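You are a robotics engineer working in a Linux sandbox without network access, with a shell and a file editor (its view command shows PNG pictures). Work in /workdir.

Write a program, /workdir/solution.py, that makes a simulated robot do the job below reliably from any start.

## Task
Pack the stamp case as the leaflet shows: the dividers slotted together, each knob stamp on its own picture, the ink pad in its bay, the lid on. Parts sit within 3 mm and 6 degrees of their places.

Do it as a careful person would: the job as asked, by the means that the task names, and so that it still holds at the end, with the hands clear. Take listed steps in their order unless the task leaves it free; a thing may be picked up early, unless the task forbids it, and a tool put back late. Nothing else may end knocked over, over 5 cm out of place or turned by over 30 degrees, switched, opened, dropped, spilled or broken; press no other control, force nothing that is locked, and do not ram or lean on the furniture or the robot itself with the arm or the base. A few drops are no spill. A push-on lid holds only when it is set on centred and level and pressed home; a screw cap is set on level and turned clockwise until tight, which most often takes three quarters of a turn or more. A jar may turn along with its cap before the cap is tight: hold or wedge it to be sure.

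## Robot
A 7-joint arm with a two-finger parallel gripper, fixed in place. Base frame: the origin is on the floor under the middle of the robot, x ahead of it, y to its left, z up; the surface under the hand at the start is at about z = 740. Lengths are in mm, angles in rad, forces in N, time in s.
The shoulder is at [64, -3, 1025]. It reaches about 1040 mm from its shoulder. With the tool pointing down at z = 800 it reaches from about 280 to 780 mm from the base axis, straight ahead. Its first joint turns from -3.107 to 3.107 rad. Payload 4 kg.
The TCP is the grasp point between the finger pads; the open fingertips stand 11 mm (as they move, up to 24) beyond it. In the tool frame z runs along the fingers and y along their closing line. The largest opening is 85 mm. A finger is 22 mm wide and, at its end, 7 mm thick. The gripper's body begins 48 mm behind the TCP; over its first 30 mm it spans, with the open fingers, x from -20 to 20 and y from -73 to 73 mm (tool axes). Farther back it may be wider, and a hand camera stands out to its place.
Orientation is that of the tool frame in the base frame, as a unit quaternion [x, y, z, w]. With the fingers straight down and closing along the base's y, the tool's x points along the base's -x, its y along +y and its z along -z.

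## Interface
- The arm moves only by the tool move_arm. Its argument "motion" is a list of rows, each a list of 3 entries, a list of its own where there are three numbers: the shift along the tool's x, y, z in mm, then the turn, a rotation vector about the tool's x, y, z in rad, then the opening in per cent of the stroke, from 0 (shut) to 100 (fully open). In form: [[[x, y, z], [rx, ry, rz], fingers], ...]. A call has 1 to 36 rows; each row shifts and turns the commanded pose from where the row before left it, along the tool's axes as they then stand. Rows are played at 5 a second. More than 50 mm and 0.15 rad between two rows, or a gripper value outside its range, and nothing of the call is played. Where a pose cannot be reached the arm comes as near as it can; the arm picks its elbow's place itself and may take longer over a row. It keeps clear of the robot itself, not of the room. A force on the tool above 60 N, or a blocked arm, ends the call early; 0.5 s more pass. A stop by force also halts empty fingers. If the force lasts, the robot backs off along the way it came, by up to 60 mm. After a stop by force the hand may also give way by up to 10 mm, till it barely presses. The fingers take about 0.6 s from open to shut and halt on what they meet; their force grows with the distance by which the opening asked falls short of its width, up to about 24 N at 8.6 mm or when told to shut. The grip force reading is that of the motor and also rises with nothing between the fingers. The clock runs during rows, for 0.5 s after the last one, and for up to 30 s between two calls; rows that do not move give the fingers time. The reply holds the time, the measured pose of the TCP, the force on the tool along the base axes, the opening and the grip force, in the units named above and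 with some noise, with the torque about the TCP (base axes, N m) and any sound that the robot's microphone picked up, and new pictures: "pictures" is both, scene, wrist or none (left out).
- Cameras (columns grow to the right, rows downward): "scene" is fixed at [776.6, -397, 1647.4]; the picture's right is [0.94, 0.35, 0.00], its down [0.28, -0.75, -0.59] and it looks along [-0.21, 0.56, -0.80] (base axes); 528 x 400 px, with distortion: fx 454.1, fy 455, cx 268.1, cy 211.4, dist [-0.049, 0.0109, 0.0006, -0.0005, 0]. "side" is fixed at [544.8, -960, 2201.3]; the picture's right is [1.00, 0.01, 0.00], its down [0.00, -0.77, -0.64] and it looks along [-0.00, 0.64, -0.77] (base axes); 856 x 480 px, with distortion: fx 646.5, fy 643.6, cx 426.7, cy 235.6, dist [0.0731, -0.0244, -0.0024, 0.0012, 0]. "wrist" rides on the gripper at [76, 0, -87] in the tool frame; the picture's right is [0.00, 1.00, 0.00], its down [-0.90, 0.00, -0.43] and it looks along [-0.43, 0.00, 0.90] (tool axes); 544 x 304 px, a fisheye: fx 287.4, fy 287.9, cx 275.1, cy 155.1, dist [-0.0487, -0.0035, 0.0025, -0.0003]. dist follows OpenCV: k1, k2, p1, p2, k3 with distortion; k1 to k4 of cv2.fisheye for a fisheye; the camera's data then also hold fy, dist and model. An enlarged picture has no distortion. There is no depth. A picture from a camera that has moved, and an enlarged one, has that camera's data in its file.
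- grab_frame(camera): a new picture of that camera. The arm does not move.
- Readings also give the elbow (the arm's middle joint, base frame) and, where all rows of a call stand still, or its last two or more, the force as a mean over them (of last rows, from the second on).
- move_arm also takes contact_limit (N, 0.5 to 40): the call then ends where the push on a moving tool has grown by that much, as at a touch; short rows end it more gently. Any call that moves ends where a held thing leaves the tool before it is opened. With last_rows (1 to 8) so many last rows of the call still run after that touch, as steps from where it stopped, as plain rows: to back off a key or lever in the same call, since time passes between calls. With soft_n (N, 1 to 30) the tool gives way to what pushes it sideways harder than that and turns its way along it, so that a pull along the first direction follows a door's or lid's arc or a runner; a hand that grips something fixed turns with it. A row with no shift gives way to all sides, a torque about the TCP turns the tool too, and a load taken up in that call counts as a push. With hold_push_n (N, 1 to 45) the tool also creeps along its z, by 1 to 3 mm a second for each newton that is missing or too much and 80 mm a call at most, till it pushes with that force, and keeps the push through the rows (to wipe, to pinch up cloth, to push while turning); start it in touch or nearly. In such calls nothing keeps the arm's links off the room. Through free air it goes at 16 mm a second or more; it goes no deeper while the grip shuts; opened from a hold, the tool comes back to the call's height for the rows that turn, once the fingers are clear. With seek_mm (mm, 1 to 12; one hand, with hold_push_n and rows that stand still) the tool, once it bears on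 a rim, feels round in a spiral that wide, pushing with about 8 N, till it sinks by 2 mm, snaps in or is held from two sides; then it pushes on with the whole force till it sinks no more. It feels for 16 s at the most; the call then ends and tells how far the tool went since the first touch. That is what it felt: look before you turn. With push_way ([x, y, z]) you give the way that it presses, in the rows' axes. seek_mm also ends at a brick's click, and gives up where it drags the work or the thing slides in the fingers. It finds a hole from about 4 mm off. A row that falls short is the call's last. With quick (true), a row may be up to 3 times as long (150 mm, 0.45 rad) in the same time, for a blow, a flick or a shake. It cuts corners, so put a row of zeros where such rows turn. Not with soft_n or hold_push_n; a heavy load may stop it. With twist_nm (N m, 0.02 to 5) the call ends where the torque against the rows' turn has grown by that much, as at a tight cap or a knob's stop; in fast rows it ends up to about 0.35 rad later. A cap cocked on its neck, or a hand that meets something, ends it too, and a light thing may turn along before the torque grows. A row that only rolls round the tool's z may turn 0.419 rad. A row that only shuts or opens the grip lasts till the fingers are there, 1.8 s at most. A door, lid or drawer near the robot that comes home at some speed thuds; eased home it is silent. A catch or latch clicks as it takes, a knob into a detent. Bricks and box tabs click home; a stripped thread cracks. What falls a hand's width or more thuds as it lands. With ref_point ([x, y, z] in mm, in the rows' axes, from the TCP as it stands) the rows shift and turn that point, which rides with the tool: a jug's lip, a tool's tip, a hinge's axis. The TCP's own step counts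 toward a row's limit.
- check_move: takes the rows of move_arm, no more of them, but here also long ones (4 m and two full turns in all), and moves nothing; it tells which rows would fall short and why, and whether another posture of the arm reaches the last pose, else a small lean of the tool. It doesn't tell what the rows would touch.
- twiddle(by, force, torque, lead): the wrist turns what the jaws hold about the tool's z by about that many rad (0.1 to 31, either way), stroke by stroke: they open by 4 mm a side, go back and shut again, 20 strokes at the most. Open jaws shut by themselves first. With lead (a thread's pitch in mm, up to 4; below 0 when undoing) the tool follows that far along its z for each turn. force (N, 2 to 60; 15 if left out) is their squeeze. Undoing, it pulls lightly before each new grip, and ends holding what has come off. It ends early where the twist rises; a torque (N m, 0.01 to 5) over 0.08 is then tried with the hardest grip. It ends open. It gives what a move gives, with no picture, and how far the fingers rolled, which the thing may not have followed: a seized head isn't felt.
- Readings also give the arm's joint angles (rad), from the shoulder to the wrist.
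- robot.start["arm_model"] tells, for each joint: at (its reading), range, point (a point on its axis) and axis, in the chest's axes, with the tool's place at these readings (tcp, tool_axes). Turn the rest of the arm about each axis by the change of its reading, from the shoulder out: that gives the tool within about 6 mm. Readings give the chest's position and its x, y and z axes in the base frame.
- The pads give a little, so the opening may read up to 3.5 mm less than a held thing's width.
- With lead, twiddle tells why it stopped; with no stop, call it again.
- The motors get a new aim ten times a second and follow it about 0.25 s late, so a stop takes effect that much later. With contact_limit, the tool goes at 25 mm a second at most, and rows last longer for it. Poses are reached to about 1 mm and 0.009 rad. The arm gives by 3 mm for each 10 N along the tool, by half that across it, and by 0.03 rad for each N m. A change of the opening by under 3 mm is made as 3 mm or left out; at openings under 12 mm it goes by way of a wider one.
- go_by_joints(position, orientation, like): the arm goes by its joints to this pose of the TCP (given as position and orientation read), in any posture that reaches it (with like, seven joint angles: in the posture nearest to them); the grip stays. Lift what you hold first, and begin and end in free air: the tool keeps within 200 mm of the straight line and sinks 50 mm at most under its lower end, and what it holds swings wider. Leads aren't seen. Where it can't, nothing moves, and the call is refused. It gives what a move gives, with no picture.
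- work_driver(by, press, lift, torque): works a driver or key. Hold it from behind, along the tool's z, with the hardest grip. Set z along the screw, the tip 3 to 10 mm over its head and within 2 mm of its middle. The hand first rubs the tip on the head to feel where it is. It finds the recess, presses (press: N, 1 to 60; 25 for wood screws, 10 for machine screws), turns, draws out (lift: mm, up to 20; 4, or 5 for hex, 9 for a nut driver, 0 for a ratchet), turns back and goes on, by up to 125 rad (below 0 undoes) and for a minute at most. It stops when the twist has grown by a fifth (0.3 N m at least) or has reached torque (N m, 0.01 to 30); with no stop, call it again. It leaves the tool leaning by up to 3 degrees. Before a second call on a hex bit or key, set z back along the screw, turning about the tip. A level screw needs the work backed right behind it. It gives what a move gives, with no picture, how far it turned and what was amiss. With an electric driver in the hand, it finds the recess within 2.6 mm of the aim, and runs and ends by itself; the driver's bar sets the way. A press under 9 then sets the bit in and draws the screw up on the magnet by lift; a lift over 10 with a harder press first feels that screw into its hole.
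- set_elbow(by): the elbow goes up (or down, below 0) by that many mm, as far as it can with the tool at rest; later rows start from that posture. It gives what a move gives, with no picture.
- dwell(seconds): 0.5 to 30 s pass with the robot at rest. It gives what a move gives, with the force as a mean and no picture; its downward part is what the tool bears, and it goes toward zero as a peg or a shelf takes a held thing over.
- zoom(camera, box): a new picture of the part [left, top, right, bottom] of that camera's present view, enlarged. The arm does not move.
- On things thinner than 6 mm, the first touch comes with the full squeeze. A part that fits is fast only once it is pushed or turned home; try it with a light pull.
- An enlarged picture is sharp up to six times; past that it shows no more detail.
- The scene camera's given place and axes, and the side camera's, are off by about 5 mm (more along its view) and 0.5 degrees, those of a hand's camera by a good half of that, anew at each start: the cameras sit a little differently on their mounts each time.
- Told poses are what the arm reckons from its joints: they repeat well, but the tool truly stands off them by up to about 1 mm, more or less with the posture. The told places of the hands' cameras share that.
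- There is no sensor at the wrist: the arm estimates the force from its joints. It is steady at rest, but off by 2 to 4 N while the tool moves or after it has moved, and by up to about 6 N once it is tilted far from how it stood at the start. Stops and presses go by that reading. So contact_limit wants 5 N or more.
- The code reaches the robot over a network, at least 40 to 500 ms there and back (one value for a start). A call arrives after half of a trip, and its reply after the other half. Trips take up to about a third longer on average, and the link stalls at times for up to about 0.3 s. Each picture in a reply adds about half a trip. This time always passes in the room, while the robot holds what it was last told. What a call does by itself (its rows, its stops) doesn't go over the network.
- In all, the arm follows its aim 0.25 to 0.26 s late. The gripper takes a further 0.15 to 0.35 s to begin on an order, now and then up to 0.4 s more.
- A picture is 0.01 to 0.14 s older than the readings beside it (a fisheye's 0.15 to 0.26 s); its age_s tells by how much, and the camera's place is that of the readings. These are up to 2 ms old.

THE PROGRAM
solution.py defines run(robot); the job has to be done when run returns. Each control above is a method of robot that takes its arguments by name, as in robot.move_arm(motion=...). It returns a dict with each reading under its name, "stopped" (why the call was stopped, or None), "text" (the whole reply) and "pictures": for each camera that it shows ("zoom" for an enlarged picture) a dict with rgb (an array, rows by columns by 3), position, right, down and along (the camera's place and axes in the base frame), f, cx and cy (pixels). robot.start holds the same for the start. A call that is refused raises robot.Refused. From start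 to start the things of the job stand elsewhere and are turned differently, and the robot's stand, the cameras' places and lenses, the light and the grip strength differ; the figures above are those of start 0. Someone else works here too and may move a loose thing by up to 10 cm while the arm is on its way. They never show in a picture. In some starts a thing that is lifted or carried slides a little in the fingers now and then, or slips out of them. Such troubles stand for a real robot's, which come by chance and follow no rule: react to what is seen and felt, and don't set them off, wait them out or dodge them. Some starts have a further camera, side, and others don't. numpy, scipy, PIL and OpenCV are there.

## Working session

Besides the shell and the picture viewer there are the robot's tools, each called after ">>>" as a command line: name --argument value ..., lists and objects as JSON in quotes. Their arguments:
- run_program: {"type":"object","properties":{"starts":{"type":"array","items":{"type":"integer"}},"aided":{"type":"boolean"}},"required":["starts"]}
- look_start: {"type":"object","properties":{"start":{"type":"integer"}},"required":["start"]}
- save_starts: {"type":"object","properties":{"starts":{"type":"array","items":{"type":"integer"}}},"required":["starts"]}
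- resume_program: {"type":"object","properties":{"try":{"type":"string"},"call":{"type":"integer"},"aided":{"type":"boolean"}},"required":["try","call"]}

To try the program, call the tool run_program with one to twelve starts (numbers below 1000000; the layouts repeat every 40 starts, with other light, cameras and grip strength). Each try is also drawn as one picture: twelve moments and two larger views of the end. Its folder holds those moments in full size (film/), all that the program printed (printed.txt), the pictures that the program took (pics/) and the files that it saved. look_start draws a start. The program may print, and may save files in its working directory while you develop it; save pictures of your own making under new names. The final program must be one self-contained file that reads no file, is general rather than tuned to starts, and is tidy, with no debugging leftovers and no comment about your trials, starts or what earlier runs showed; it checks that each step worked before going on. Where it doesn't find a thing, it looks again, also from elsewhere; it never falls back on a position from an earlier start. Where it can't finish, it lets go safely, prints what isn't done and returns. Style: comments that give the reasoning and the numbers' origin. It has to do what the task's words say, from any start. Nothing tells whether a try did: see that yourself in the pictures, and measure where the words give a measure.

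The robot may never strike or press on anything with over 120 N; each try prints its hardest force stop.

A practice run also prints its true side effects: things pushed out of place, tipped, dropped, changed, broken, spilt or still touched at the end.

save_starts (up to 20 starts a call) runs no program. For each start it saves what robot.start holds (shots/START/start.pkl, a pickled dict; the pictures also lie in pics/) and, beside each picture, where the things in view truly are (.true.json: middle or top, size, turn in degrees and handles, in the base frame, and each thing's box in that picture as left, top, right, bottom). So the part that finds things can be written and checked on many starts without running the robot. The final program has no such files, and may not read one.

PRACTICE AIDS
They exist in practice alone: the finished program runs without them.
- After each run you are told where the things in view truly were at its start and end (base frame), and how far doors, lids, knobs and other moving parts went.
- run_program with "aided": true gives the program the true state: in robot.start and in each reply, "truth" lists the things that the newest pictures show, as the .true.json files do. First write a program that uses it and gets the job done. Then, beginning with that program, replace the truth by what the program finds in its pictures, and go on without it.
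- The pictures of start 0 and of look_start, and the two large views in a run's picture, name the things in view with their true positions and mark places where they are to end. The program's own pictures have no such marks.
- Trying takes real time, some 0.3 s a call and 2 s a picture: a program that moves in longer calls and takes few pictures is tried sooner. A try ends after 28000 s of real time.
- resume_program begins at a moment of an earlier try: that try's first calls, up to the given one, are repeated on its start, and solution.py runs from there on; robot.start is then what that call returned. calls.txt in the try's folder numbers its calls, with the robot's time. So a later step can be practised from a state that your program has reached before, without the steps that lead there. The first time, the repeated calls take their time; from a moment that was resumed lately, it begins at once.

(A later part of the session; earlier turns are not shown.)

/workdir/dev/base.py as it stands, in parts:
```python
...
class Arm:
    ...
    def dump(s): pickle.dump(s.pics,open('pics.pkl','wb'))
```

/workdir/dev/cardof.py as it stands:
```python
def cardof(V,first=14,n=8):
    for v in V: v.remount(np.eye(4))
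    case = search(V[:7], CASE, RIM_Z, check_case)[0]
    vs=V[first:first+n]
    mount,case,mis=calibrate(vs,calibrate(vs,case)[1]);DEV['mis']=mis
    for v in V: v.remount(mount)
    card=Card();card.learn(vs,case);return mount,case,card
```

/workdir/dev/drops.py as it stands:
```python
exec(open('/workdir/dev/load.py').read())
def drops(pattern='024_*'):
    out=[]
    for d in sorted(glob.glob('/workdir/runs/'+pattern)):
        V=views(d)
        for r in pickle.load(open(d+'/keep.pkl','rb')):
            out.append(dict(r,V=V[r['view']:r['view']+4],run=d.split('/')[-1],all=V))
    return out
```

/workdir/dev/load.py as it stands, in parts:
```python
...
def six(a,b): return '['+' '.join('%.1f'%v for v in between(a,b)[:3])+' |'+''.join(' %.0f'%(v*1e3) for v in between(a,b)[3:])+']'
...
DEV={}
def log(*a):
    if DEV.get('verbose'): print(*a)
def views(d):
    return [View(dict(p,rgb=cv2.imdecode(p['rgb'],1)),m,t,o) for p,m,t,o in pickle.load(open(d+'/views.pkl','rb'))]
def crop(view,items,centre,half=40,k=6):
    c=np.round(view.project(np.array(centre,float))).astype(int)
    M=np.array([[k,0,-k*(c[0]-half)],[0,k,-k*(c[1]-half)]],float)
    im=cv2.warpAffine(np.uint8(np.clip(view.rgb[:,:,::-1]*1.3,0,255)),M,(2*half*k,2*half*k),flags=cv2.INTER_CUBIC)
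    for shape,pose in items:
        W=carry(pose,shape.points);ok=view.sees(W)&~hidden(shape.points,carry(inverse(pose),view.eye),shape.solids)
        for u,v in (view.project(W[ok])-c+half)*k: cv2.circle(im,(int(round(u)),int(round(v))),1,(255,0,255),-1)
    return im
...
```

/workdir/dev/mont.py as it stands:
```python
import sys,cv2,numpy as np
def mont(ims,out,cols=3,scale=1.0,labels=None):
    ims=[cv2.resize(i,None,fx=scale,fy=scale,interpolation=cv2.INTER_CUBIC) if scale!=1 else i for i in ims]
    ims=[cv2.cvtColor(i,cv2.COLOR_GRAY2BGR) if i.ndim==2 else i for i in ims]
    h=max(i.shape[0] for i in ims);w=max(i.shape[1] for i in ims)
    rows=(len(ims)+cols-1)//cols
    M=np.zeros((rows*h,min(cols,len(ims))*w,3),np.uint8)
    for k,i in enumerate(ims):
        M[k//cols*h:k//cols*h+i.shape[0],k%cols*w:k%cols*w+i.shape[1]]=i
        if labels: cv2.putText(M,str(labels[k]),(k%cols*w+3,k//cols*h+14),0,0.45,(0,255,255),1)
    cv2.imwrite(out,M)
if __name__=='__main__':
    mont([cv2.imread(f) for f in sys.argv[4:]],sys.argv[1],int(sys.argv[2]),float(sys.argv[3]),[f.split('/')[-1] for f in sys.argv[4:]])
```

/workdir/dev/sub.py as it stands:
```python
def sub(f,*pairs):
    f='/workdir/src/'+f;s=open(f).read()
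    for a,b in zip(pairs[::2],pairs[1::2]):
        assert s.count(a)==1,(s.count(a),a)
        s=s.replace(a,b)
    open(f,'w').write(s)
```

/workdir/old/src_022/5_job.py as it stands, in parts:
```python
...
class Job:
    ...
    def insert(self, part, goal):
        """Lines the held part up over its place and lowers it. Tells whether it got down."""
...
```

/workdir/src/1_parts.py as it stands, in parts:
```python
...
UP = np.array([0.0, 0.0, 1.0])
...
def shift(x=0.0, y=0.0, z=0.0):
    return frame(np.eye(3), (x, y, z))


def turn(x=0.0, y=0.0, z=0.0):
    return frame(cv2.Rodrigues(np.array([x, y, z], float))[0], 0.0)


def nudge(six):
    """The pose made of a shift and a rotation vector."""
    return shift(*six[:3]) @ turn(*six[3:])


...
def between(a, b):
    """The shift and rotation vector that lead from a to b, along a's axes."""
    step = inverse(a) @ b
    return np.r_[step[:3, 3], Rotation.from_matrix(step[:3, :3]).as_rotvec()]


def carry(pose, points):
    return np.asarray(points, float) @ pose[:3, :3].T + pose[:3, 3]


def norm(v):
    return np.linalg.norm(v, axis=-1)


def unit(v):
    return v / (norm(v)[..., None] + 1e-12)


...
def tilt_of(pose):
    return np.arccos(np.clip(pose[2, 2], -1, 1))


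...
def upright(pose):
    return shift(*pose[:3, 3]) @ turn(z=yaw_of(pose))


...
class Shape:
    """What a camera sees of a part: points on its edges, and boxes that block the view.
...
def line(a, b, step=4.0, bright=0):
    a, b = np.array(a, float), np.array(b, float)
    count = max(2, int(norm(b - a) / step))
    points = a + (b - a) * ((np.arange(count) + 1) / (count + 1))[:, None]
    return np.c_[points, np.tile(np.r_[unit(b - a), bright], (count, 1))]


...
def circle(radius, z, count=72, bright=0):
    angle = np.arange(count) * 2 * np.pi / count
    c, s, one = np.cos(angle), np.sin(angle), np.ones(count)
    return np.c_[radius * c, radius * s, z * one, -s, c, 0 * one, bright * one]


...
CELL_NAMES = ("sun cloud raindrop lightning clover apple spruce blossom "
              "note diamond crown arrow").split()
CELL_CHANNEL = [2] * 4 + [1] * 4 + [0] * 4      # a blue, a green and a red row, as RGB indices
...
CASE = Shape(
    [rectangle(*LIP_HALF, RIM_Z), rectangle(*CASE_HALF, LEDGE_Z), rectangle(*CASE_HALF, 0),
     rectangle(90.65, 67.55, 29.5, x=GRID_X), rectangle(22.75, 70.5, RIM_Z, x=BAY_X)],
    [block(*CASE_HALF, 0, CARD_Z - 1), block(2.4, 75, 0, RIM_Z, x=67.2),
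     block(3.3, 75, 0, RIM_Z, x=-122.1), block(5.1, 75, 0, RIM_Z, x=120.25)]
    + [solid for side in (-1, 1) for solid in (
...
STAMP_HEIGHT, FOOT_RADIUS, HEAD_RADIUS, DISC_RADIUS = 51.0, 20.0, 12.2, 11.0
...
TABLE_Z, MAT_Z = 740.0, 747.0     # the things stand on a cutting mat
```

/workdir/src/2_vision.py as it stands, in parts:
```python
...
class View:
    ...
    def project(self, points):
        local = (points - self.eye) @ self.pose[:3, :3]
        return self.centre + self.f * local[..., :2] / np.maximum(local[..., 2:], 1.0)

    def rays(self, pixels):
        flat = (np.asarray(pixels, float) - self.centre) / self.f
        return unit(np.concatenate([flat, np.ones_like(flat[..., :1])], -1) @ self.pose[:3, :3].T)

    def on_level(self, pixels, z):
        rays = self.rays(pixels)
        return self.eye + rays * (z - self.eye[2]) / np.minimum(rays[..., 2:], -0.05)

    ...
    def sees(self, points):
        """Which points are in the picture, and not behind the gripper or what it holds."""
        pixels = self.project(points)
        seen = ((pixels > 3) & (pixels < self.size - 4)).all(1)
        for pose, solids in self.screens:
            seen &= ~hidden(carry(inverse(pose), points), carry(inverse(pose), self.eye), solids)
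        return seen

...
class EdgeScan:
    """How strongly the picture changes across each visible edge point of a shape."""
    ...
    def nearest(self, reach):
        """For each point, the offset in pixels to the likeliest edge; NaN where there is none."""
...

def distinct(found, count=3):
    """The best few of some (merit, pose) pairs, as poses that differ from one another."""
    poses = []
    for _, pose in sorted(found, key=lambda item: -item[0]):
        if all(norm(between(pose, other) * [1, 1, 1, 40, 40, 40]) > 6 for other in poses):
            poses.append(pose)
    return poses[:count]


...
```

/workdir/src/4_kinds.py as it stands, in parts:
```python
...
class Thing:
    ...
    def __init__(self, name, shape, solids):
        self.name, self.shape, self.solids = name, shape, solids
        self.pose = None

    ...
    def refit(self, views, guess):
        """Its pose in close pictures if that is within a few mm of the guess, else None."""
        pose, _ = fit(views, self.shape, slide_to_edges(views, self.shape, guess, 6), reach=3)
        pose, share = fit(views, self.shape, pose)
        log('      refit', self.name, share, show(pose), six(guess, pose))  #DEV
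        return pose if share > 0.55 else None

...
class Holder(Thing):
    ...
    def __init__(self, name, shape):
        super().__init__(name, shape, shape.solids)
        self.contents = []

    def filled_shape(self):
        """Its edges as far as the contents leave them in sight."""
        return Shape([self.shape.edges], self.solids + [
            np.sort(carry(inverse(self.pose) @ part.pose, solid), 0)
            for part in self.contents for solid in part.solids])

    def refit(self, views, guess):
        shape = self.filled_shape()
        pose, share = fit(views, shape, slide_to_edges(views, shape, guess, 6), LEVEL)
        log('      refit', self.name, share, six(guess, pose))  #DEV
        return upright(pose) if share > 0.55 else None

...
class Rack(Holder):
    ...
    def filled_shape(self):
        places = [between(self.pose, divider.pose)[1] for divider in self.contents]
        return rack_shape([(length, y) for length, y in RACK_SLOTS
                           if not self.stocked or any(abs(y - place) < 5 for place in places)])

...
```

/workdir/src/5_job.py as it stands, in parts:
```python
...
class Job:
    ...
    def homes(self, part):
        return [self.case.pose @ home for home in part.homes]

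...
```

View /workdir/v/a.jpg

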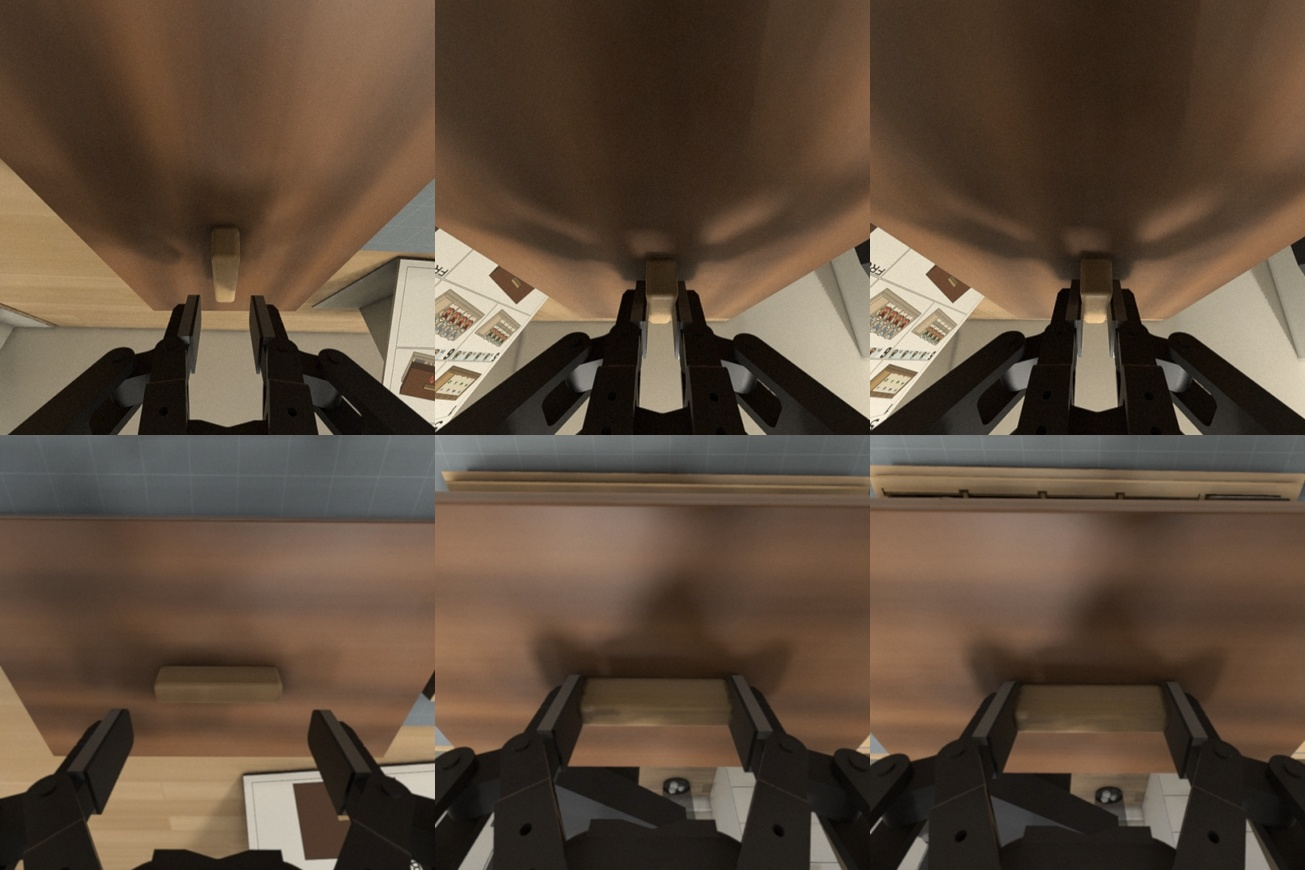

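```bash
cd /workdir && grep -B12 -A8 "FAIL note" runs/025_start20/log.txt | cut -c1-140; awk '/refit ink pad/{p=1} p' runs/025_start20/log.txt | grep -v "settle\|refit case" | cut -c1-190 | head -22; grep "cal \|spotted\|unread" runs/025_*/log.txt | cut -c10-140
```

```text
c443 v149    in hand blossom stamp 24.4 [-0.0 -0.3 0.1 | -5 4 -0]
c444 v150       refit case 0.9 [-0.4 -0.2 0.5 | 0 0 -0]
c446 v150       settle 0 0.27
c447 v150    down [0.4 0.3 -0.3 | -0 3 -4] [ 0.4 -0.8  3.9]
c451 v151       disc blossom 2.72 [607.5 205.3 751.8 | yaw 27.1 tilt 0.3]
c451 v151       disc lightning 2.72 [640.4 236.9 751.8 | yaw -45.1 tilt 0.2]
c451 v151       disc spruce 2.64 [574.5 238.8 751.9 | yaw -44.8 tilt 0.2]
c452 v152       refit case 0.75 [-0.1 -0.2 -0.2 | 0 1 0]
c452 v152    OFF blossom stamp [0.2 0.4 0.0 | 0 6 -0]
c452 v152 note stamp
c452 v152    SEARCH note stamp
c482 v166 spotted 0
c482 v166 FAIL note stamp the note stamp wasn't found
c482 v166 diamond stamp
c485 v167       disc diamond 2.62 [298.0 416.6 747.4 | yaw -38.8 tilt 0.2]
c485 v167    grip 0.0 24.4 14 [-1.7, -1.3]
c487 v168       disc diamond 2.55 [297.1 416.0 746.7 | yaw -38.5 tilt 0.4]
c488 v168       settle 0 0.6
c490 v168    gripped 24.9 [0.5 0.1 0.2 | 2 3 -1]
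c493 v169       disc diamond 2.69 [503.4 245.2 815.0 | yaw -44.6 tilt 0.6]
c493 v169       disc apple 2.39 [542.1 268.8 751.5 | yaw -45.0 tilt 0.3]
c671 v253       refit ink pad 0.95 [484.2 111.9 746.3 | yaw 162.1 tilt 0.5] [0.5 0.9 -0.5 | 9 1 1]
c671 v253    grip 0.0 42.0 14 [2.6, 0.5]
c674 v254       refit ink pad 1.0 [483.9 112.2 746.4 | yaw 162.1 tilt 0.7] [0.5 -0.2 0.1 | -4 -11 -0]
c678 v254    gripped 42.0 [-0.4 0.3 -0.1 | -3 1 2]
c681 v255       refit ink pad 1.0 [636.7 161.9 815.1 | yaw 45.0 tilt 0.1] [-0.3 -0.3 -0.4 | -0 2 -0]
c681 v255    in hand ink pad 42.0 [-0.3 -0.3 -0.4 | -0 2 -0]
c688 v259       refit ink pad 1.0 [637.2 161.4 814.5 | yaw 44.9 tilt 0.2] [0.2 0.1 -0.1 | 1 -0 1]
c688 v259    in hand ink pad 42.0 [0.2 0.1 -0.1 | 1 -0 1]
c695 v263       refit ink pad 1.0 [636.6 161.8 814.9 | yaw 45.0 tilt 0.2] [-0.3 0.1 0.1 | -0 2 -1]
c695 v263    in hand ink pad 42.0 [-0.3 0.1 0.1 | -0 2 -1]
c702 v267       refit ink pad 1.0 [637.0 162.1 814.6 | yaw 44.9 tilt 0.1] [0.4 0.0 -0.0 | 0 -1 1]
c702 v267    in hand ink pad 42.0 [0.4 0.0 -0.0 | 0 -1 1]
c707 v270    SEARCH case
c719 v276    SEARCH case
c754 v292 FAIL ink pad it didn't go in
c761 v292    STOP stopped in row 7: the force on the tool changed by as much as was aske [485.3 112.4 787.2 | yaw 162.2 tilt 179.0] [ 0.4  2.1 -0.5] 42.0
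c767 v294       refit ink pad 0.97 [484.9 112.4 747.0 | yaw 162.1 tilt 0.4] [-0.9 -0.6 0.6 | 1 13 0]
c767 v294    grip 0.0 42.0 14 [2.6, 0.5]
c769 v295       refit ink pad 1.0 [484.2 112.7 746.2 | yaw 162.1 tilt 0.6] [0.7 -0.1 -0.9 | -4 -13 0]
c773 v295    gripped 42.0 [0.1 -0.3 -0.1 | 2 -1 2]
c776 v296       refit ink pad 1.0 [635.5 160.6 814.0 | yaw 45.0 tilt 0.5] [-0.2 0.5 -0.2 | 2 3 -1]
c776 v296    in hand ink pad 42.0 [-0.2 0.5 -0.2 | 2 3 -1]
start11/log.txt:c47 v21 cal [0.1 -0.5 -6.5 | -0 -0 3] [604.3 271.9 746.6 | yaw -45.6 tilt 0.1] 0.25 96
start11/log.txt:c47 v21 spotted 12
start12/log.txt:c47 v21 cal [-0.4 -0.5 2.7 | -1 7 0] [616.9 371.6 748.2 | yaw 123.1 tilt 0.2] 0.17 96
start12/log.txt:c47 v21 spotted 12
start13/log.txt:c46 v21 cal [2.2 -1.8 -6.4 | 4 4 1] [604.4 272.2 747.8 | yaw -45.2 tilt 0.1] 0.23 96
start13/log.txt:c46 v21 spotted 12
start14/log.txt:c49 v21 cal [3.1 -2.1 1.6 | -7 3 1] [630.8 320.2 745.9 | yaw -44.8 tilt 0.4] 0.56 95
start14/log.txt:c96 v43 cal [3.4 0.4 0.5 | 1 2 6] [630.5 320.2 747.4 | yaw -45.1 tilt 0.1] 0.41 95
start14/log.txt:c96 v43 spotted 12
start15/log.txt:c46 v21 cal [4.4 1.0 -0.1 | -4 -2 6] [617.7 332.6 746.6 | yaw -45.3 tilt 0.1] 0.22 95
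start15/log.txt:c46 v21 spotted 13
start15/log.txt:c73 v34    unread [569.83 146.1  796.  ]
start15/log.txt:c75 v35    unread [569.83 146.1  796.  ]
start17/log.txt:c47 v21 cal [3.0 -1.6 2.0 | 1 -2 -3] [534.4 342.9 748.1 | yaw -45.0 tilt 0.2] 0.21 96
start17/log.txt:c47 v21 spotted 13
start17/log.txt:c74 v34    unread [484.34 200.45 796.  ]
start17/log.txt:c76 v35    unread [484.34 200.45 796.  ]
start18/log.txt:c47 v21 cal [0.1 -2.5 -3.2 | 7 4 1] [671.0 -186.7 747.1 | yaw -90.1 tilt 0.1] 0.22 96
start18/log.txt:c47 v21 spotted 13
start18/log.txt:c75 v34    unread [1009.92 -182.6   796.  ]
start18/log.txt:c77 v35    unread [1009.92 -182.6   796.  ]
start18/log.txt:c297 v110 spotted 1
start20/log.txt:c46 v21 cal [2.3 0.9 -1.9 | 3 7 4] [576.3 233.1 745.9 | yaw -44.6 tilt 0.1] 0.24 96
start20/log.txt:c46 v21 spotted 11
start20/log.txt:c482 v166 spotted 0
start20/log.txt:c599 v214 spotted 1
start47/log.txt:c49 v21 cal [-1.6 -0.1 -3.7 | 2 -0 -1] [615.1 325.9 748.9 | yaw 127.0 tilt 0.3] 0.42 96
start47/log.txt:c49 v21 spotted 12
start47/log.txt:c51 v22    unread [381.21 325.36 796.  ]
start47/log.txt:c53 v23    unread [381.21 325.36 796.  ]
start56/log.txt:c46 v21 cal [2.6 -0.2 -1.7 | -5 1 -1] [639.2 374.8 747.2 | yaw -45.0 tilt 0.2] 0.17 96
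start56/log.txt:c46 v21 spotted 13
start56/log.txt:c73 v34    unread [717.87 741.94 796.  ]
start56/log.txt:c75 v35    unread [717.87 741.94 796.  ]
start56/log.txt:c369 v135 spotted 1
start59/log.txt:c51 v21 cal [0.1 -1.0 3.9 | 2 3 4] [621.4 270.9 746.7 | yaw 44.3 tilt 0.1] 0.14 95
start59/log.txt:c51 v21 spotted 13
start59/log.txt:c78 v34    unread [500.05  98.45 796.  ]
start59/log.txt:c80 v35    unread [500.05  98.45 796.  ]
start77/log.txt:c47 v21 cal [4.7 -1.9 -0.8 | 2 -4 -0] [630.8 379.8 748.8 | yaw -45.3 tilt 0.2] 0.25 96
start77/log.txt:c47 v21 spotted 12
```

```bash
cd /workdir && grep -h "refit case" runs/025_*/log.txt | awk '{print int($5*20)/20}' | sort -n | uniq -c | tr '\n' ';'; echo; awk '/refit ink pad/{p=1} p' runs/025_start20/log.txt | grep "refit case" | head -8; python3 - <<'E'
exec(open('/workdir/dev/load.py').read());exec(open('/workdir/dev/cardof.py').read())
for s,first in ((14,14),(14,36),(47,14),(12,14)):
    V=views(f'runs/025_start{s}')
    mount,case,card=cardof(V,first)
    S,E=DEV['cal']
    print(s,six(np.eye(4),mount),DEV['mis'])
    for v in V[first:first+8]:
        e=np.array([e for (w,c,p),e in zip(S,E) if w is v]);print('  ',e.mean(0),e.std(0),end=';')
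    print()
E
```

```text
      7 0;      1 0.3;      1 0.5;      6 0.55;      3 0.6;     13 0.65;     28 0.7;     64 0.75;     92 0.8;    151 0.85;    137 0.9;     45 0.95;
c682 v256       refit case 0.0 [0.0 0.0 0.0 | 0 0 0]
c686 v258       refit case 0.58 [1.1 -0.3 -0.3 | -2 -1 1]
c689 v260       refit case 0.0 [-0.5 0.5 0.0 | 0 0 0]
c693 v262       refit case 0.57 [-0.4 -0.2 -0.6 | -2 -1 1]
c696 v264       refit case 0.0 [-0.5 1.0 0.0 | 0 0 -5]
c700 v266       refit case 0.58 [0.3 0.2 0.3 | -2 -1 -0]
c703 v268       refit case 0.0 [-0.5 0.5 0.0 | 0 0 0]
c707 v270       refit case 0.5 [1.0 -0.6 0.6 | -3 -0 1]
14 [3.1 -2.1 1.7 | -7 3 0] 0.5598064510017294
   [-0.22  0.4 ] [0.33 0.21];   [ 0.09 -0.29] [0.11 0.2 ];   [-0.36 -0.63] [0.22 0.2 ];   [0.13 0.04] [0.13 0.07];   [-0.28  0.2 ] [0.1  0.18];   [-0.25 -0.03] [0.13 0.17];   [ 0.56 -0.26] [0.41 0.28];   [1.16 0.41] [0.26 0.26];
14 [3.5 0.4 0.4 | 1 2 6] 0.41447563919947805
   [-0.02 -0.  ] [0.08 0.13];   [-0.15  0.01] [0.08 0.11];   [-0.08 -0.08] [0.18 0.21];   [ 0.01 -0.11] [0.1 0.1];   [-1.04  0.11] [0.22 0.14];   [0.58 0.43] [0.17 0.16];   [0.17 0.09] [0.11 0.07];   [ 0.1 -0.5] [0.1  0.11];
47 [-1.6 -0.2 -3.7 | 2 -0 -1] 0.42040402088503176
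   [ 0.05 -0.42] [0.15 0.17];   [-0.28  0.37] [0.08 0.07];   [-0.08  0.12] [0.06 0.11];   [0.33 0.03] [0.13 0.13];   [0.58 0.  ] [0.12 0.17];   [-0.29 -0.15] [0.16 0.18];   [-0.04  0.43] [0.14 0.14];   [-0.03 -0.48] [0.14 0.08];
12 [-0.4 -0.6 2.7 | -1 7 -0] 0.16908467130770613
   [0.1  0.02] [0.06 0.09];   [-0.    0.07] [0.06 0.07];   [ 0.1  -0.15] [0.1  0.12];   [-0.09 -0.02] [0.15 0.08];   [-0.05 -0.13] [0.06 0.15];   [ 0.01 -0.02] [0.12 0.14];   [-0.16  0.01] [0.08 0.08];   [0.07 0.2 ] [0.13 0.09];
```

```bash
cd /workdir && cat >> dev/load.py <<'E'
def mkjob():
    j=Job.__new__(Job)
    class R: start=pickle.load(open('/workdir/shots/0/start.pkl','rb'))
    j.__init__(R);return j
def drawfit(view,shape,pose,reach=.5,k=1.5):
    im=cv2.resize(np.uint8(view.rgb[:,:,::-1]),None,fx=k,fy=k)
    s=EdgeScan(view,shape,pose,1.5)
    if len(s.index):
        o=s.nearest(reach)
        for (u,v),e in zip(view.project(carry(pose,shape.points[s.index])),o):
            cv2.circle(im,(int((u+.5)*k),int((v+.5)*k)),1,(0,255,0) if abs(e)<1.5*max(.6,.26*s.scale) else (0,255,255) if abs(e)<3 else (255,0,255),-1)
    return im
E
python3 - <<'E'
exec(open('/workdir/dev/load.py').read());exec(open('/workdir/dev/cardof.py').read())
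V=views('runs/025_start20');mount,case,card=cardof(V)
j=mkjob();j.case.pose=upright(case);j.case.shape=Shape([CASE.edges]+card.outlines)
for p in j.parts[:17]: p.pose=j.homes(p)[0];j.case.contents.append(p)
DEV['verbose']=1
pose=j.case.refit(V[257:259],j.case.pose)
sh=j.case.filled_shape()
mont([drawfit(V[k],sh,pose,k=1.4) for k in (256,257)],'v/a.jpg',2,1)
E
```

```text
      refit case 0.5789473684210527 [0.8 1.5 1.1 | -2 -1 -4]
```

View /workdir/v/a.jpg

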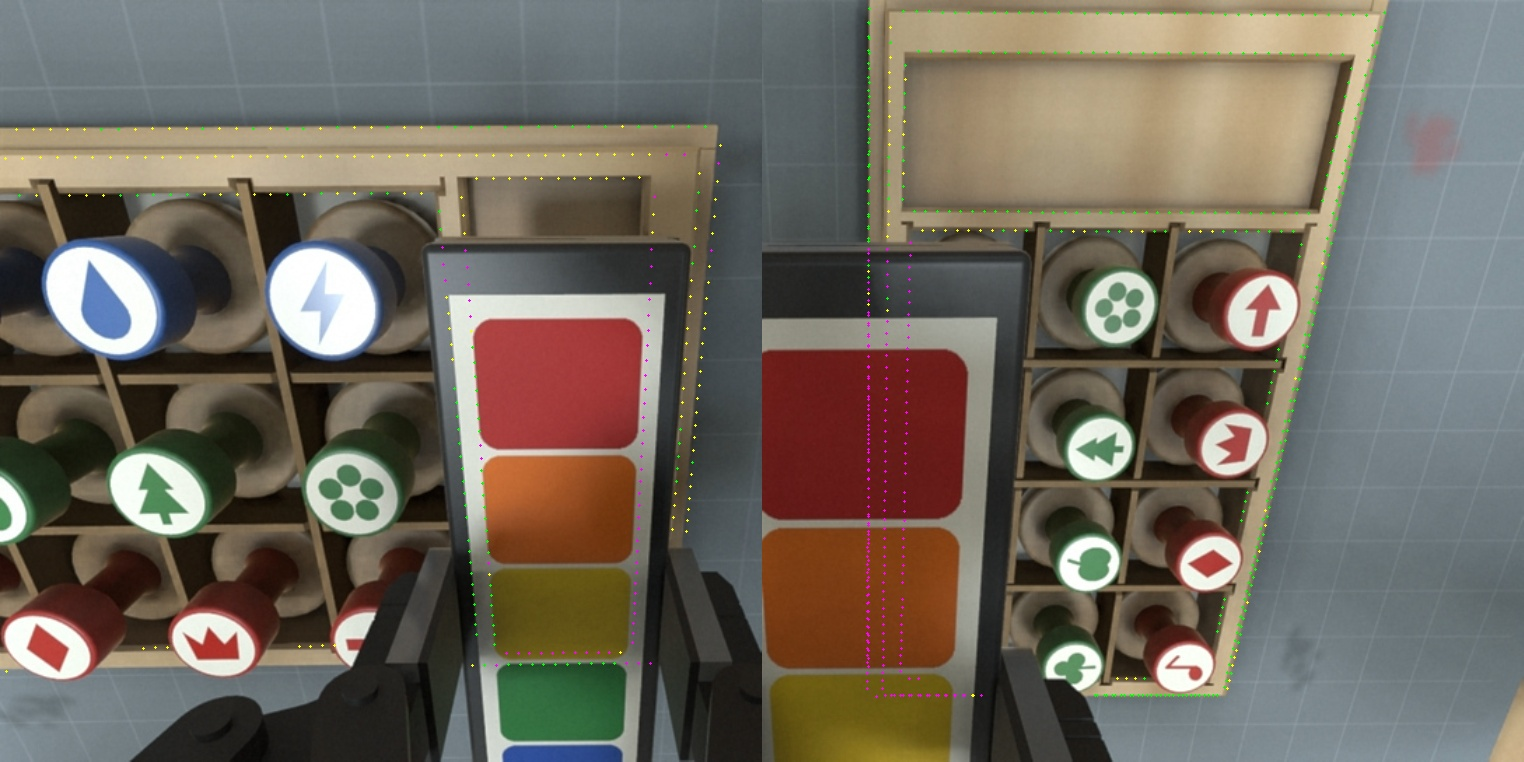

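```bash
cd /workdir
python3 - <<'E'
exec(open('/workdir/dev/drops.py').read())
import matplotlib
D=drops()
T={5:(423,493,764),8:(347,439,764),10:(334,668,764),19:(322,501,763),22:(461,421,769),26:(427,416,769),35:(339,311,764),38:(335,374,764),41:(517,407,764)}
ims=[]
for grp in ((5,8,10),(19,22,26),(35,38,41)):
    im=np.full((400,500,3),255,np.uint8)
    for g in np.arange(-1.5,2.1,.5):
        cv2.line(im,(int(200+130*g),0),(int(200+130*g),400),(200,)*3 if g else (0,0,0));cv2.line(im,(0,int(220-130*g)),(500,int(220-130*g)),(200,)*3 if g else (0,0,0))
    for i in grp:
        for v in D[i]['V']:
            u,w=np.int_(v.project(np.array(T[i],float)));c=cv2.GaussianBlur(v.rgb,(0,0),.8)[max(w-40,0):w+40,max(u-40,0):u+40].reshape(-1,3)
            l=np.log(c+6);x=np.int_(np.clip(200+130*(l[:,0]-l[:,1]),0,499));y=np.int_(np.clip(220-130*(l[:,1]-l[:,2]),0,399));im[y,x]=c[:,::-1]
    ims.append(im)
mont(ims,'v/a.jpg',3,1)
E
```

```text
Traceback (most recent call last):
  File "<stdin>", line 2, in <module>
ModuleNotFoundError: No module named 'matplotlib'
```

```bash
cd /workdir && python3 - <<'E'
exec(open('/workdir/dev/drops.py').read());exec(open('/workdir/dev/cardof.py').read())
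D=drops();cards={}
for d in D:
    if d['run'] not in cards: cards[d['run']]=cardof(d['all'])[2]
    d['card']=cards[d['run']];del d['all']
    for v in d['V']: v.rgb=np.uint8(v.rgb)
pickle.dump(D,open('/workdir/dev/D24.pkl','wb'))
T={5:(423,493,764),8:(347,439,764),10:(334,668,764),19:(322,501,763),22:(461,421,769),26:(427,416,769),35:(339,311,764),38:(335,374,764),41:(517,407,764)}
ims=[]
for grp in ((5,8,10),(19,22,26),(35,38,41)):
    im=np.full((400,500,3),255,np.uint8);print(D[grp[0]]['card'].white)
    for g in np.arange(-1.5,2.1,.5):
        cv2.line(im,(int(200+130*g),0),(int(200+130*g),400),(200,)*3 if g else (0,0,0));cv2.line(im,(0,int(220-130*g)),(500,int(220-130*g)),(200,)*3 if g else (0,0,0))
    for i in grp:
        for v in D[i]['V']:
            u,w=np.int_(v.project(np.array(T[i],float)));c=cv2.GaussianBlur(np.float32(v.rgb),(0,0),.8)[max(w-40,0):w+40,max(u-40,0):u+40].reshape(-1,3)
            l=np.log(c+6);x=np.int_(np.clip(200+130*(l[:,0]-l[:,1]),0,499));y=np.int_(np.clip(220-130*(l[:,1]-l[:,2]),0,399));im[y,x]=c[:,::-1]
    ims.append(im)
mont(ims,'v/a.jpg',3,1)
E
```

```text
[1.05 1.01 0.93]
[1.11 1.02 0.87]
[1.08 1.03 0.89]
```

View /workdir/v/a.jpg

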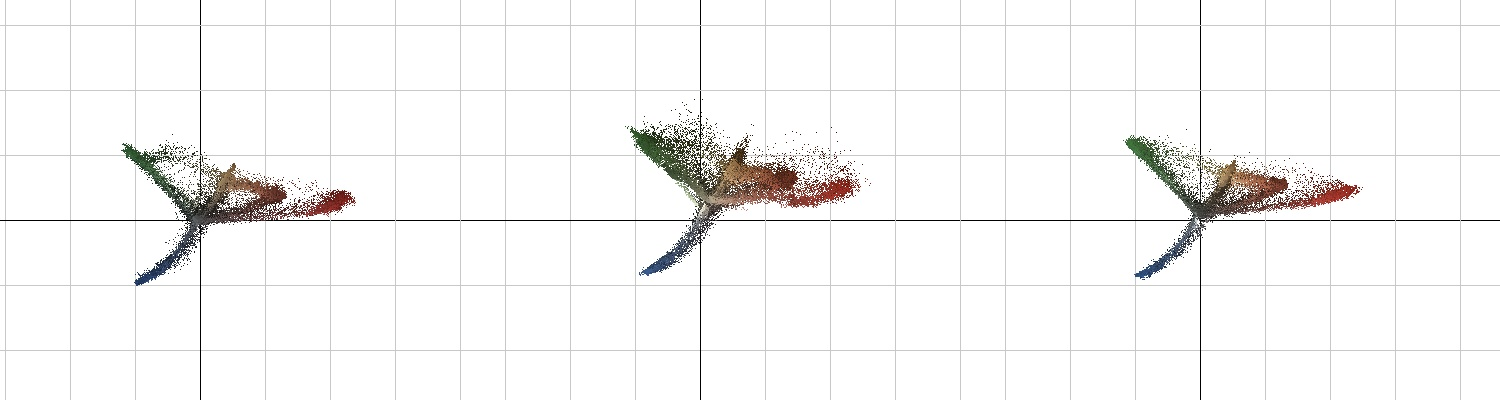

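```bash
cd /workdir && cp -r src old/src_025 && mv src/5_job.py src/6_job.py && mv src/4_kinds.py src/5_kinds.py && mv src/3_arm.py src/4_arm.py && cat > src/3_fallen.py <<'E'
# ---------------------------------------------------------------------------- fallen parts
# A part that has slipped from the fingers may lie in any way. So many poses are scored at
# once against pictures from several sides, and the best ones are improved by trial.

class Evidence:
    """Layers of scores from 0 to 1 over a picture; NaN where the hand is in the way."""

    def __init__(self, view, layers):
        self.view = view
        grid = np.mgrid[:view.size[1]:4, :view.size[0]:4][::-1]
        seen = view.sees(view.eye + 300 * view.rays(grid.reshape(2, -1).T)).reshape(grid.shape[1:])
        seen = np.kron(seen, np.ones((4, 4), bool))[:view.size[1], :view.size[0]]
        self.layers = np.where(seen, np.float32(layers), np.float32("nan"))

    def at(self, pixels, layer):
        pixels = np.int32(np.clip(pixels + 0.5, 0, self.view.size - 1))
        return self.layers[layer, pixels[..., 1], pixels[..., 0]]


def carry_all(poses, points):
    return points @ poses[:, :3, :3].transpose(0, 2, 1) + poses[:, None, :3, 3]


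def eye_in(poses, view):
    return (view.eye - poses[:, None, :3, 3]) @ poses[:, :3, :3]


def mean_score(scores, weights, least):
    """The weighted mean over views and points. Up to a weight of `least`, the unseen counts as 0."""
    weights = np.where(np.isnan(scores), 0, weights)
    return np.nansum(weights * scores, (0, 2)) / np.maximum(weights.sum((0, 2)), least)


def climb(score, poses, middle, spread, keep=12):
    """Takes the best poses and tries ever smaller random changes about the part's middle on them.
    Returns (merit, pose) pairs."""
    random, poses = np.random.default_rng(0), np.array(poses).reshape(-1, 4, 4)
    if not len(poses):
        return []
    merit = np.concatenate([score(poses[k:k + 2000]) for k in range(0, len(poses), 2000)])
    poses = np.array(distinct(zip(merit, poses), keep, 20))
    for size in np.geomspace(1, 0.08, 16):
        changes = [np.eye(4)] + [shift(*middle) @ nudge(change) @ shift(*-middle)
                                 for change in random.normal(0, size, (60, 6)) * spread]
        tries = poses[:, None] @ changes
        merit = score(tries.reshape(-1, 4, 4)).reshape(len(poses), -1)
        poses = tries[np.arange(len(poses)), merit.argmax(1)]
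    return list(zip(merit.max(1), poses))


# log(red / green) and log(green / blue), taking the card for white: the red, green and blue
# knobs, then the stamps' rubber, wood, and white or grey.
TINTS = np.float32([(0.95, 0.08), (-0.5, 0.43), (-0.45, -0.5), (0.55, 0.15), (0.17, 0.24), (0, 0)])
RUBBER, WOOD, WHITE = 3, 4, 5
HEAD = np.array([0, 0, 44.0])


def materials(view, white):
    tint = -np.diff(np.log(cv2.GaussianBlur(view.rgb, (0, 0), 0.7) / np.float32(white) + 6))
    nearest = np.argmin([((tint - own) ** 2).sum(2) for own in TINTS], 0)
    return Evidence(view, [cv2.GaussianBlur(np.float32(nearest == k), (0, 0), view.f / 300)
                           for k in range(len(TINTS))])


def stamp_scorer(evidence, knob):
    """Scores poses by whether the stamp's surface would show the right materials."""
    # Rings of points: radius, height, the normal's outward and upward parts, material, weight.
    rings = [(8, 0, 0, -1, RUBBER, 1), (16, 0, 0, -1, RUBBER, 1), (17, 14, 0, 1, WOOD, 1),
             (20, 5, 1, 0, WOOD, 1), (20, 12, 1, 0, WOOD, 1), (7, 18, 1, 0, knob, 1),
             (7, 28, 1, 0, knob, 1), (12.2, 39, 1, 0, knob, 2), (12.2, 49, 1, 0, knob, 2),
             (9.5, 51, 0, 1, WHITE, 0.5)]
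    table, outward = np.repeat(rings, 10, 0), np.tile(circle(1, 0, 10)[:, :3], (len(rings), 1))
    points, normals = (outward * table[:, [k]] + UP * table[:, [k + 1]] for k in (0, 2))

    def score(poses):
        scores, weights = [], []
        for item in evidence:
            sight = unit(eye_in(poses, item.view) - HEAD / 2)
            weight = table[:, 5] * np.clip(0.5 + 3 * (sight * normals).sum(2), 0, 1)
            for radius, z in ((FOOT_RADIUS, 5), (FOOT_RADIUS, 12), (HEAD_RADIUS, 44)):
                ahead = (z - points[:, 2]) / (sight[..., 2] + 1e-9)
                crossing = points[:, :2] + ahead[..., None] * sight[..., :2]
                weight = weight * ((ahead <= 0) | ((crossing ** 2).sum(2) > radius ** 2))
            scores.append(item.at(item.view.project(carry_all(poses, points)), np.int_(table[:, 4])))
            weights.append(weight)
        return mean_score(np.array(scores), np.array(weights), 60)

    return score


def sphere(count):
    """Turns that take the z axis to directions spread evenly all round."""
    k = np.arange(count) + 0.5
    return [turn(z=2.4 * n) @ turn(y=np.arccos(1 - 2 * n / count)) for n in k]


def find_stamps(views, white, knob, known):
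    """Poses, the best first, of stamps of one colour, but for those with heads at known points."""
    evidence = [materials(view, white) for view in views]
    aims = np.array([view.on_level(view.size * [0.5, 0.35], MAT_Z) for view in views])
    (x0, y0, _), (x1, y1, _) = aims.min(0) - 250, aims.max(0) + 250
    heads = np.mgrid[x0:x1:6, y0:y1:6, TABLE_Z + 12:MAT_Z + 80:10].reshape(3, -1).T
    for point in known:
        heads = heads[norm((heads - point) * [1, 1, 0.4]) > 20]
    votes = np.array([item.at(item.view.project(heads), knob) for item in evidence])
    votes = mean_score(votes[..., None], 1, 2)
    heads = [heads[k] for k in np.argsort(-votes)[:500] if votes[k] > 0.45]
    ways = np.array(sphere(60)) @ shift(*-HEAD)
    found = climb(stamp_scorer(evidence, knob), [shift(*head) @ ways for head in heads], HEAD / 2,
                  [4, 4, 4, 0.2, 0.2, 0])
    DEV['found'] = found  #DEV
    return distinct([(merit, pose) for merit, pose in found if merit > 0.62
                     and all(norm(carry(pose, HEAD) - point) > 15 for point in known)], 4, 25)


E
python3 - <<'E'
import sys
sys.path.insert(0,'dev')
from sub import sub
sub('2_vision.py','''def distinct(found, count=3):
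    """The best few of some (merit, pose) pairs, as poses that differ from one another."""
    poses = []
    for _, pose in sorted(found, key=lambda item: -item[0]):
        if all(norm(between(pose, other) * [1, 1, 1, 40, 40, 40]) > 6 for other in poses):
            poses.append(pose)
    return poses[:count]
''','''def distinct(found, count=3, gap=6.0):
    """The best few of some (merit, pose) pairs, as poses that differ by more than `gap` mm."""
    poses = []
    for _, pose in sorted(found, key=lambda item: -item[0]):
        if all(np.linalg.norm((pose - other) * [25, 0, 25, 1]) > gap for other in poses):
            poses.append(pose)
        if len(poses) == count:
            break
    return poses
''')
E
cat > /tmp/t.py <<'E'
exec(open('/workdir/dev/load.py').read())
D=pickle.load(open('/workdir/dev/D24.pkl','rb'))
for d in D:
    for v in d['V']: v.rgb=np.float32(v.rgb)
BODY=Shape([circle(20,3,30),circle(20,14,30),circle(12.2,38,20),circle(12.2,51,20)])
ims=[];lab=[]
for i,d in enumerate(D):
    if not 5<=d['k']<17: continue
    t=time.time()
    known=[carry(p,HEAD) for k,p in enumerate(d['poses']) if 5<=k<17 and k!=d['k'] and p is not None]
    r=find_stamps(d['V'],d['card'].white,CELL_CHANNEL[d['k']-5],known)
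    f=sorted(DEV['found'],key=lambda x:-x[0]);u=[]
    for m,p in f:
        if all(norm(carry(p,HEAD/2)-carry(q,HEAD/2))>8 for _,q in u): u.append((m,p))
    print(i,CELL_NAMES[d['k']-5],'%.0fs'%(time.time()-t),' '.join('%.2f(%.0f %.0f %.0f t%.0f)'%(m,*carry(p,UP*25.5),np.degrees(tilt_of(p))) for m,p in u[:4]))
    if u: ims.append(crop(d['V'][2],[(BODY,u[0][1])],carry(u[0][1],HEAD/2),45,2));lab.append(i)
mont(ims,'v/a.jpg',8,1,lab)
E
python3 /tmp/t.py
```

```text
3 cloud 2s 0.67(230 487 774 t7) 0.66(372 378 774 t5) 0.64(224 489 765 t16) 0.53(424 280 770 t17)
4 raindrop 2s 0.70(583 437 732 t9) 0.70(372 376 776 t8) 0.69(574 442 742 t5) 0.67(575 447 752 t14)
5 lightning 3s 0.79(431 497 760 t100) 0.73(371 378 776 t8) 0.71(262 491 772 t8) 0.65(423 511 765 t18)
6 clover 2s 0.71(295 444 775 t14) 0.66(506 465 800 t2) 0.66(306 445 788 t16) 0.61(291 447 768 t15)
7 apple 2s 0.76(480 393 769 t106) 0.76(488 382 764 t50) 0.71(493 390 784 t44)
8 spruce 3s 0.74(480 393 768 t108) 0.74(492 380 767 t40) 0.73(345 440 761 t96)
9 blossom 3s 0.80(344 441 763 t98) 0.77(481 393 769 t101) 0.72(481 389 762 t85) 0.71(487 380 760 t51)
10 note 2s 0.75(333 666 756 t98) 0.70(143 555 757 t44) 0.69(156 571 790 t29) 0.64(333 663 774 t1)
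11 diamond 2s 0.70(314 675 765 t121) 0.69(158 564 784 t15) 0.64(150 580 765 t64) 0.63(145 585 757 t61)
12 crown 2s 0.60(537 326 801 t7) 0.58(364 506 775 t10) 0.55(359 511 766 t20) 0.49(495 219 771 t17)
13 arrow 2s 0.71(219 517 761 t101) 0.63(336 666 761 t97) 0.63(232 505 764 t18) 0.62(333 666 769 t98)
19 raindrop 2s 0.81(318 500 762 t98) 0.73(319 478 749 t46) 0.69(319 484 754 t26) 0.62(309 488 748 t47)
20 lightning 2s 0.83(317 501 761 t105) 0.72(319 475 753 t57) 0.66(318 483 765 t24) 0.61(307 486 747 t47)
21 clover 2s 0.74(218 772 727 t2) 0.71(231 760 740 t2) 0.60(215 765 758 t121) 0.59(230 769 765 t120)
22 apple 3s 0.74(462 421 767 t98) 0.72(222 766 736 t5) 0.67(472 410 769 t18)
23 spruce 2s 0.82(461 419 767 t104) 0.67(429 449 737 t14) 0.65(396 478 780 t13) 0.65(390 483 793 t22)
24 blossom 2s 0.77(461 406 754 t96) 0.76(392 481 777 t1) 0.75(461 412 759 t99) 0.74(477 387 746 t15)
25 note 2s 0.68(376 544 741 t3) 0.68(382 543 732 t1) 0.65(361 550 752 t27) 0.65(369 546 746 t18)
26 diamond 2s 0.75(77 489 741 t13) 0.75(91 493 761 t12) 0.73(97 492 770 t14) 0.67(425 413 767 t103)
27 crown 2s 0.76(82 492 746 t3) 0.75(97 493 765 t3) 0.70(67 492 726 t4) 0.70(409 375 786 t85)
28 arrow 3s 0.69(412 373 786 t76) 0.66(487 382 770 t97) 0.64(495 384 750 t47) 0.63(428 413 756 t99)
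34 cloud 3s 0.63(375 278 778 t3) 0.54(527 115 775 t34) 0.53(528 108 757 t6) 0.53(523 111 766 t22)
35 raindrop 2s 0.81(337 310 762 t99) 0.68(375 278 776 t6) 0.62(339 297 770 t12) 0.57(339 287 753 t44)
36 lightning 3s 0.81(578 569 750 t26) 0.81(578 564 759 t19) 0.80(576 572 743 t50) 0.79(337 310 760 t101)
37 clover 2s 0.77(509 493 761 t99) 0.62(518 482 766 t17) 0.62(512 487 782 t13) 0.59(510 195 841 t127)
38 apple 3s 0.81(335 372 762 t101) 0.79(508 494 764 t100) 0.67(517 482 765 t32) 0.66(496 136 755 t91)
39 spruce 3s 0.81(615 509 758 t8) 0.78(620 508 742 t41) 0.76(614 515 736 t40)
40 blossom 4s 0.81(616 509 759 t5) 0.76(619 512 742 t30) 0.75(383 535 765 t107) 0.74(493 446 764 t99)
41 note 2s 0.75(255 538 779 t14) 0.74(241 548 764 t6) 0.73(234 551 758 t7) 0.72(534 408 749 t49)
42 diamond 2s 0.68(518 406 765 t94) 0.64(525 410 762 t41) 0.62(525 408 744 t31) 0.60(533 409 757 t46)
43 crown 3s 0.69(518 406 764 t94) 0.65(501 282 782 t57) 0.65(524 405 772 t27) 0.61(520 412 742 t25)
44 arrow 3s 0.79(511 249 742 t30) 0.79(538 408 754 t67) 0.78(509 256 755 t25) 0.76(534 412 761 t67)
```

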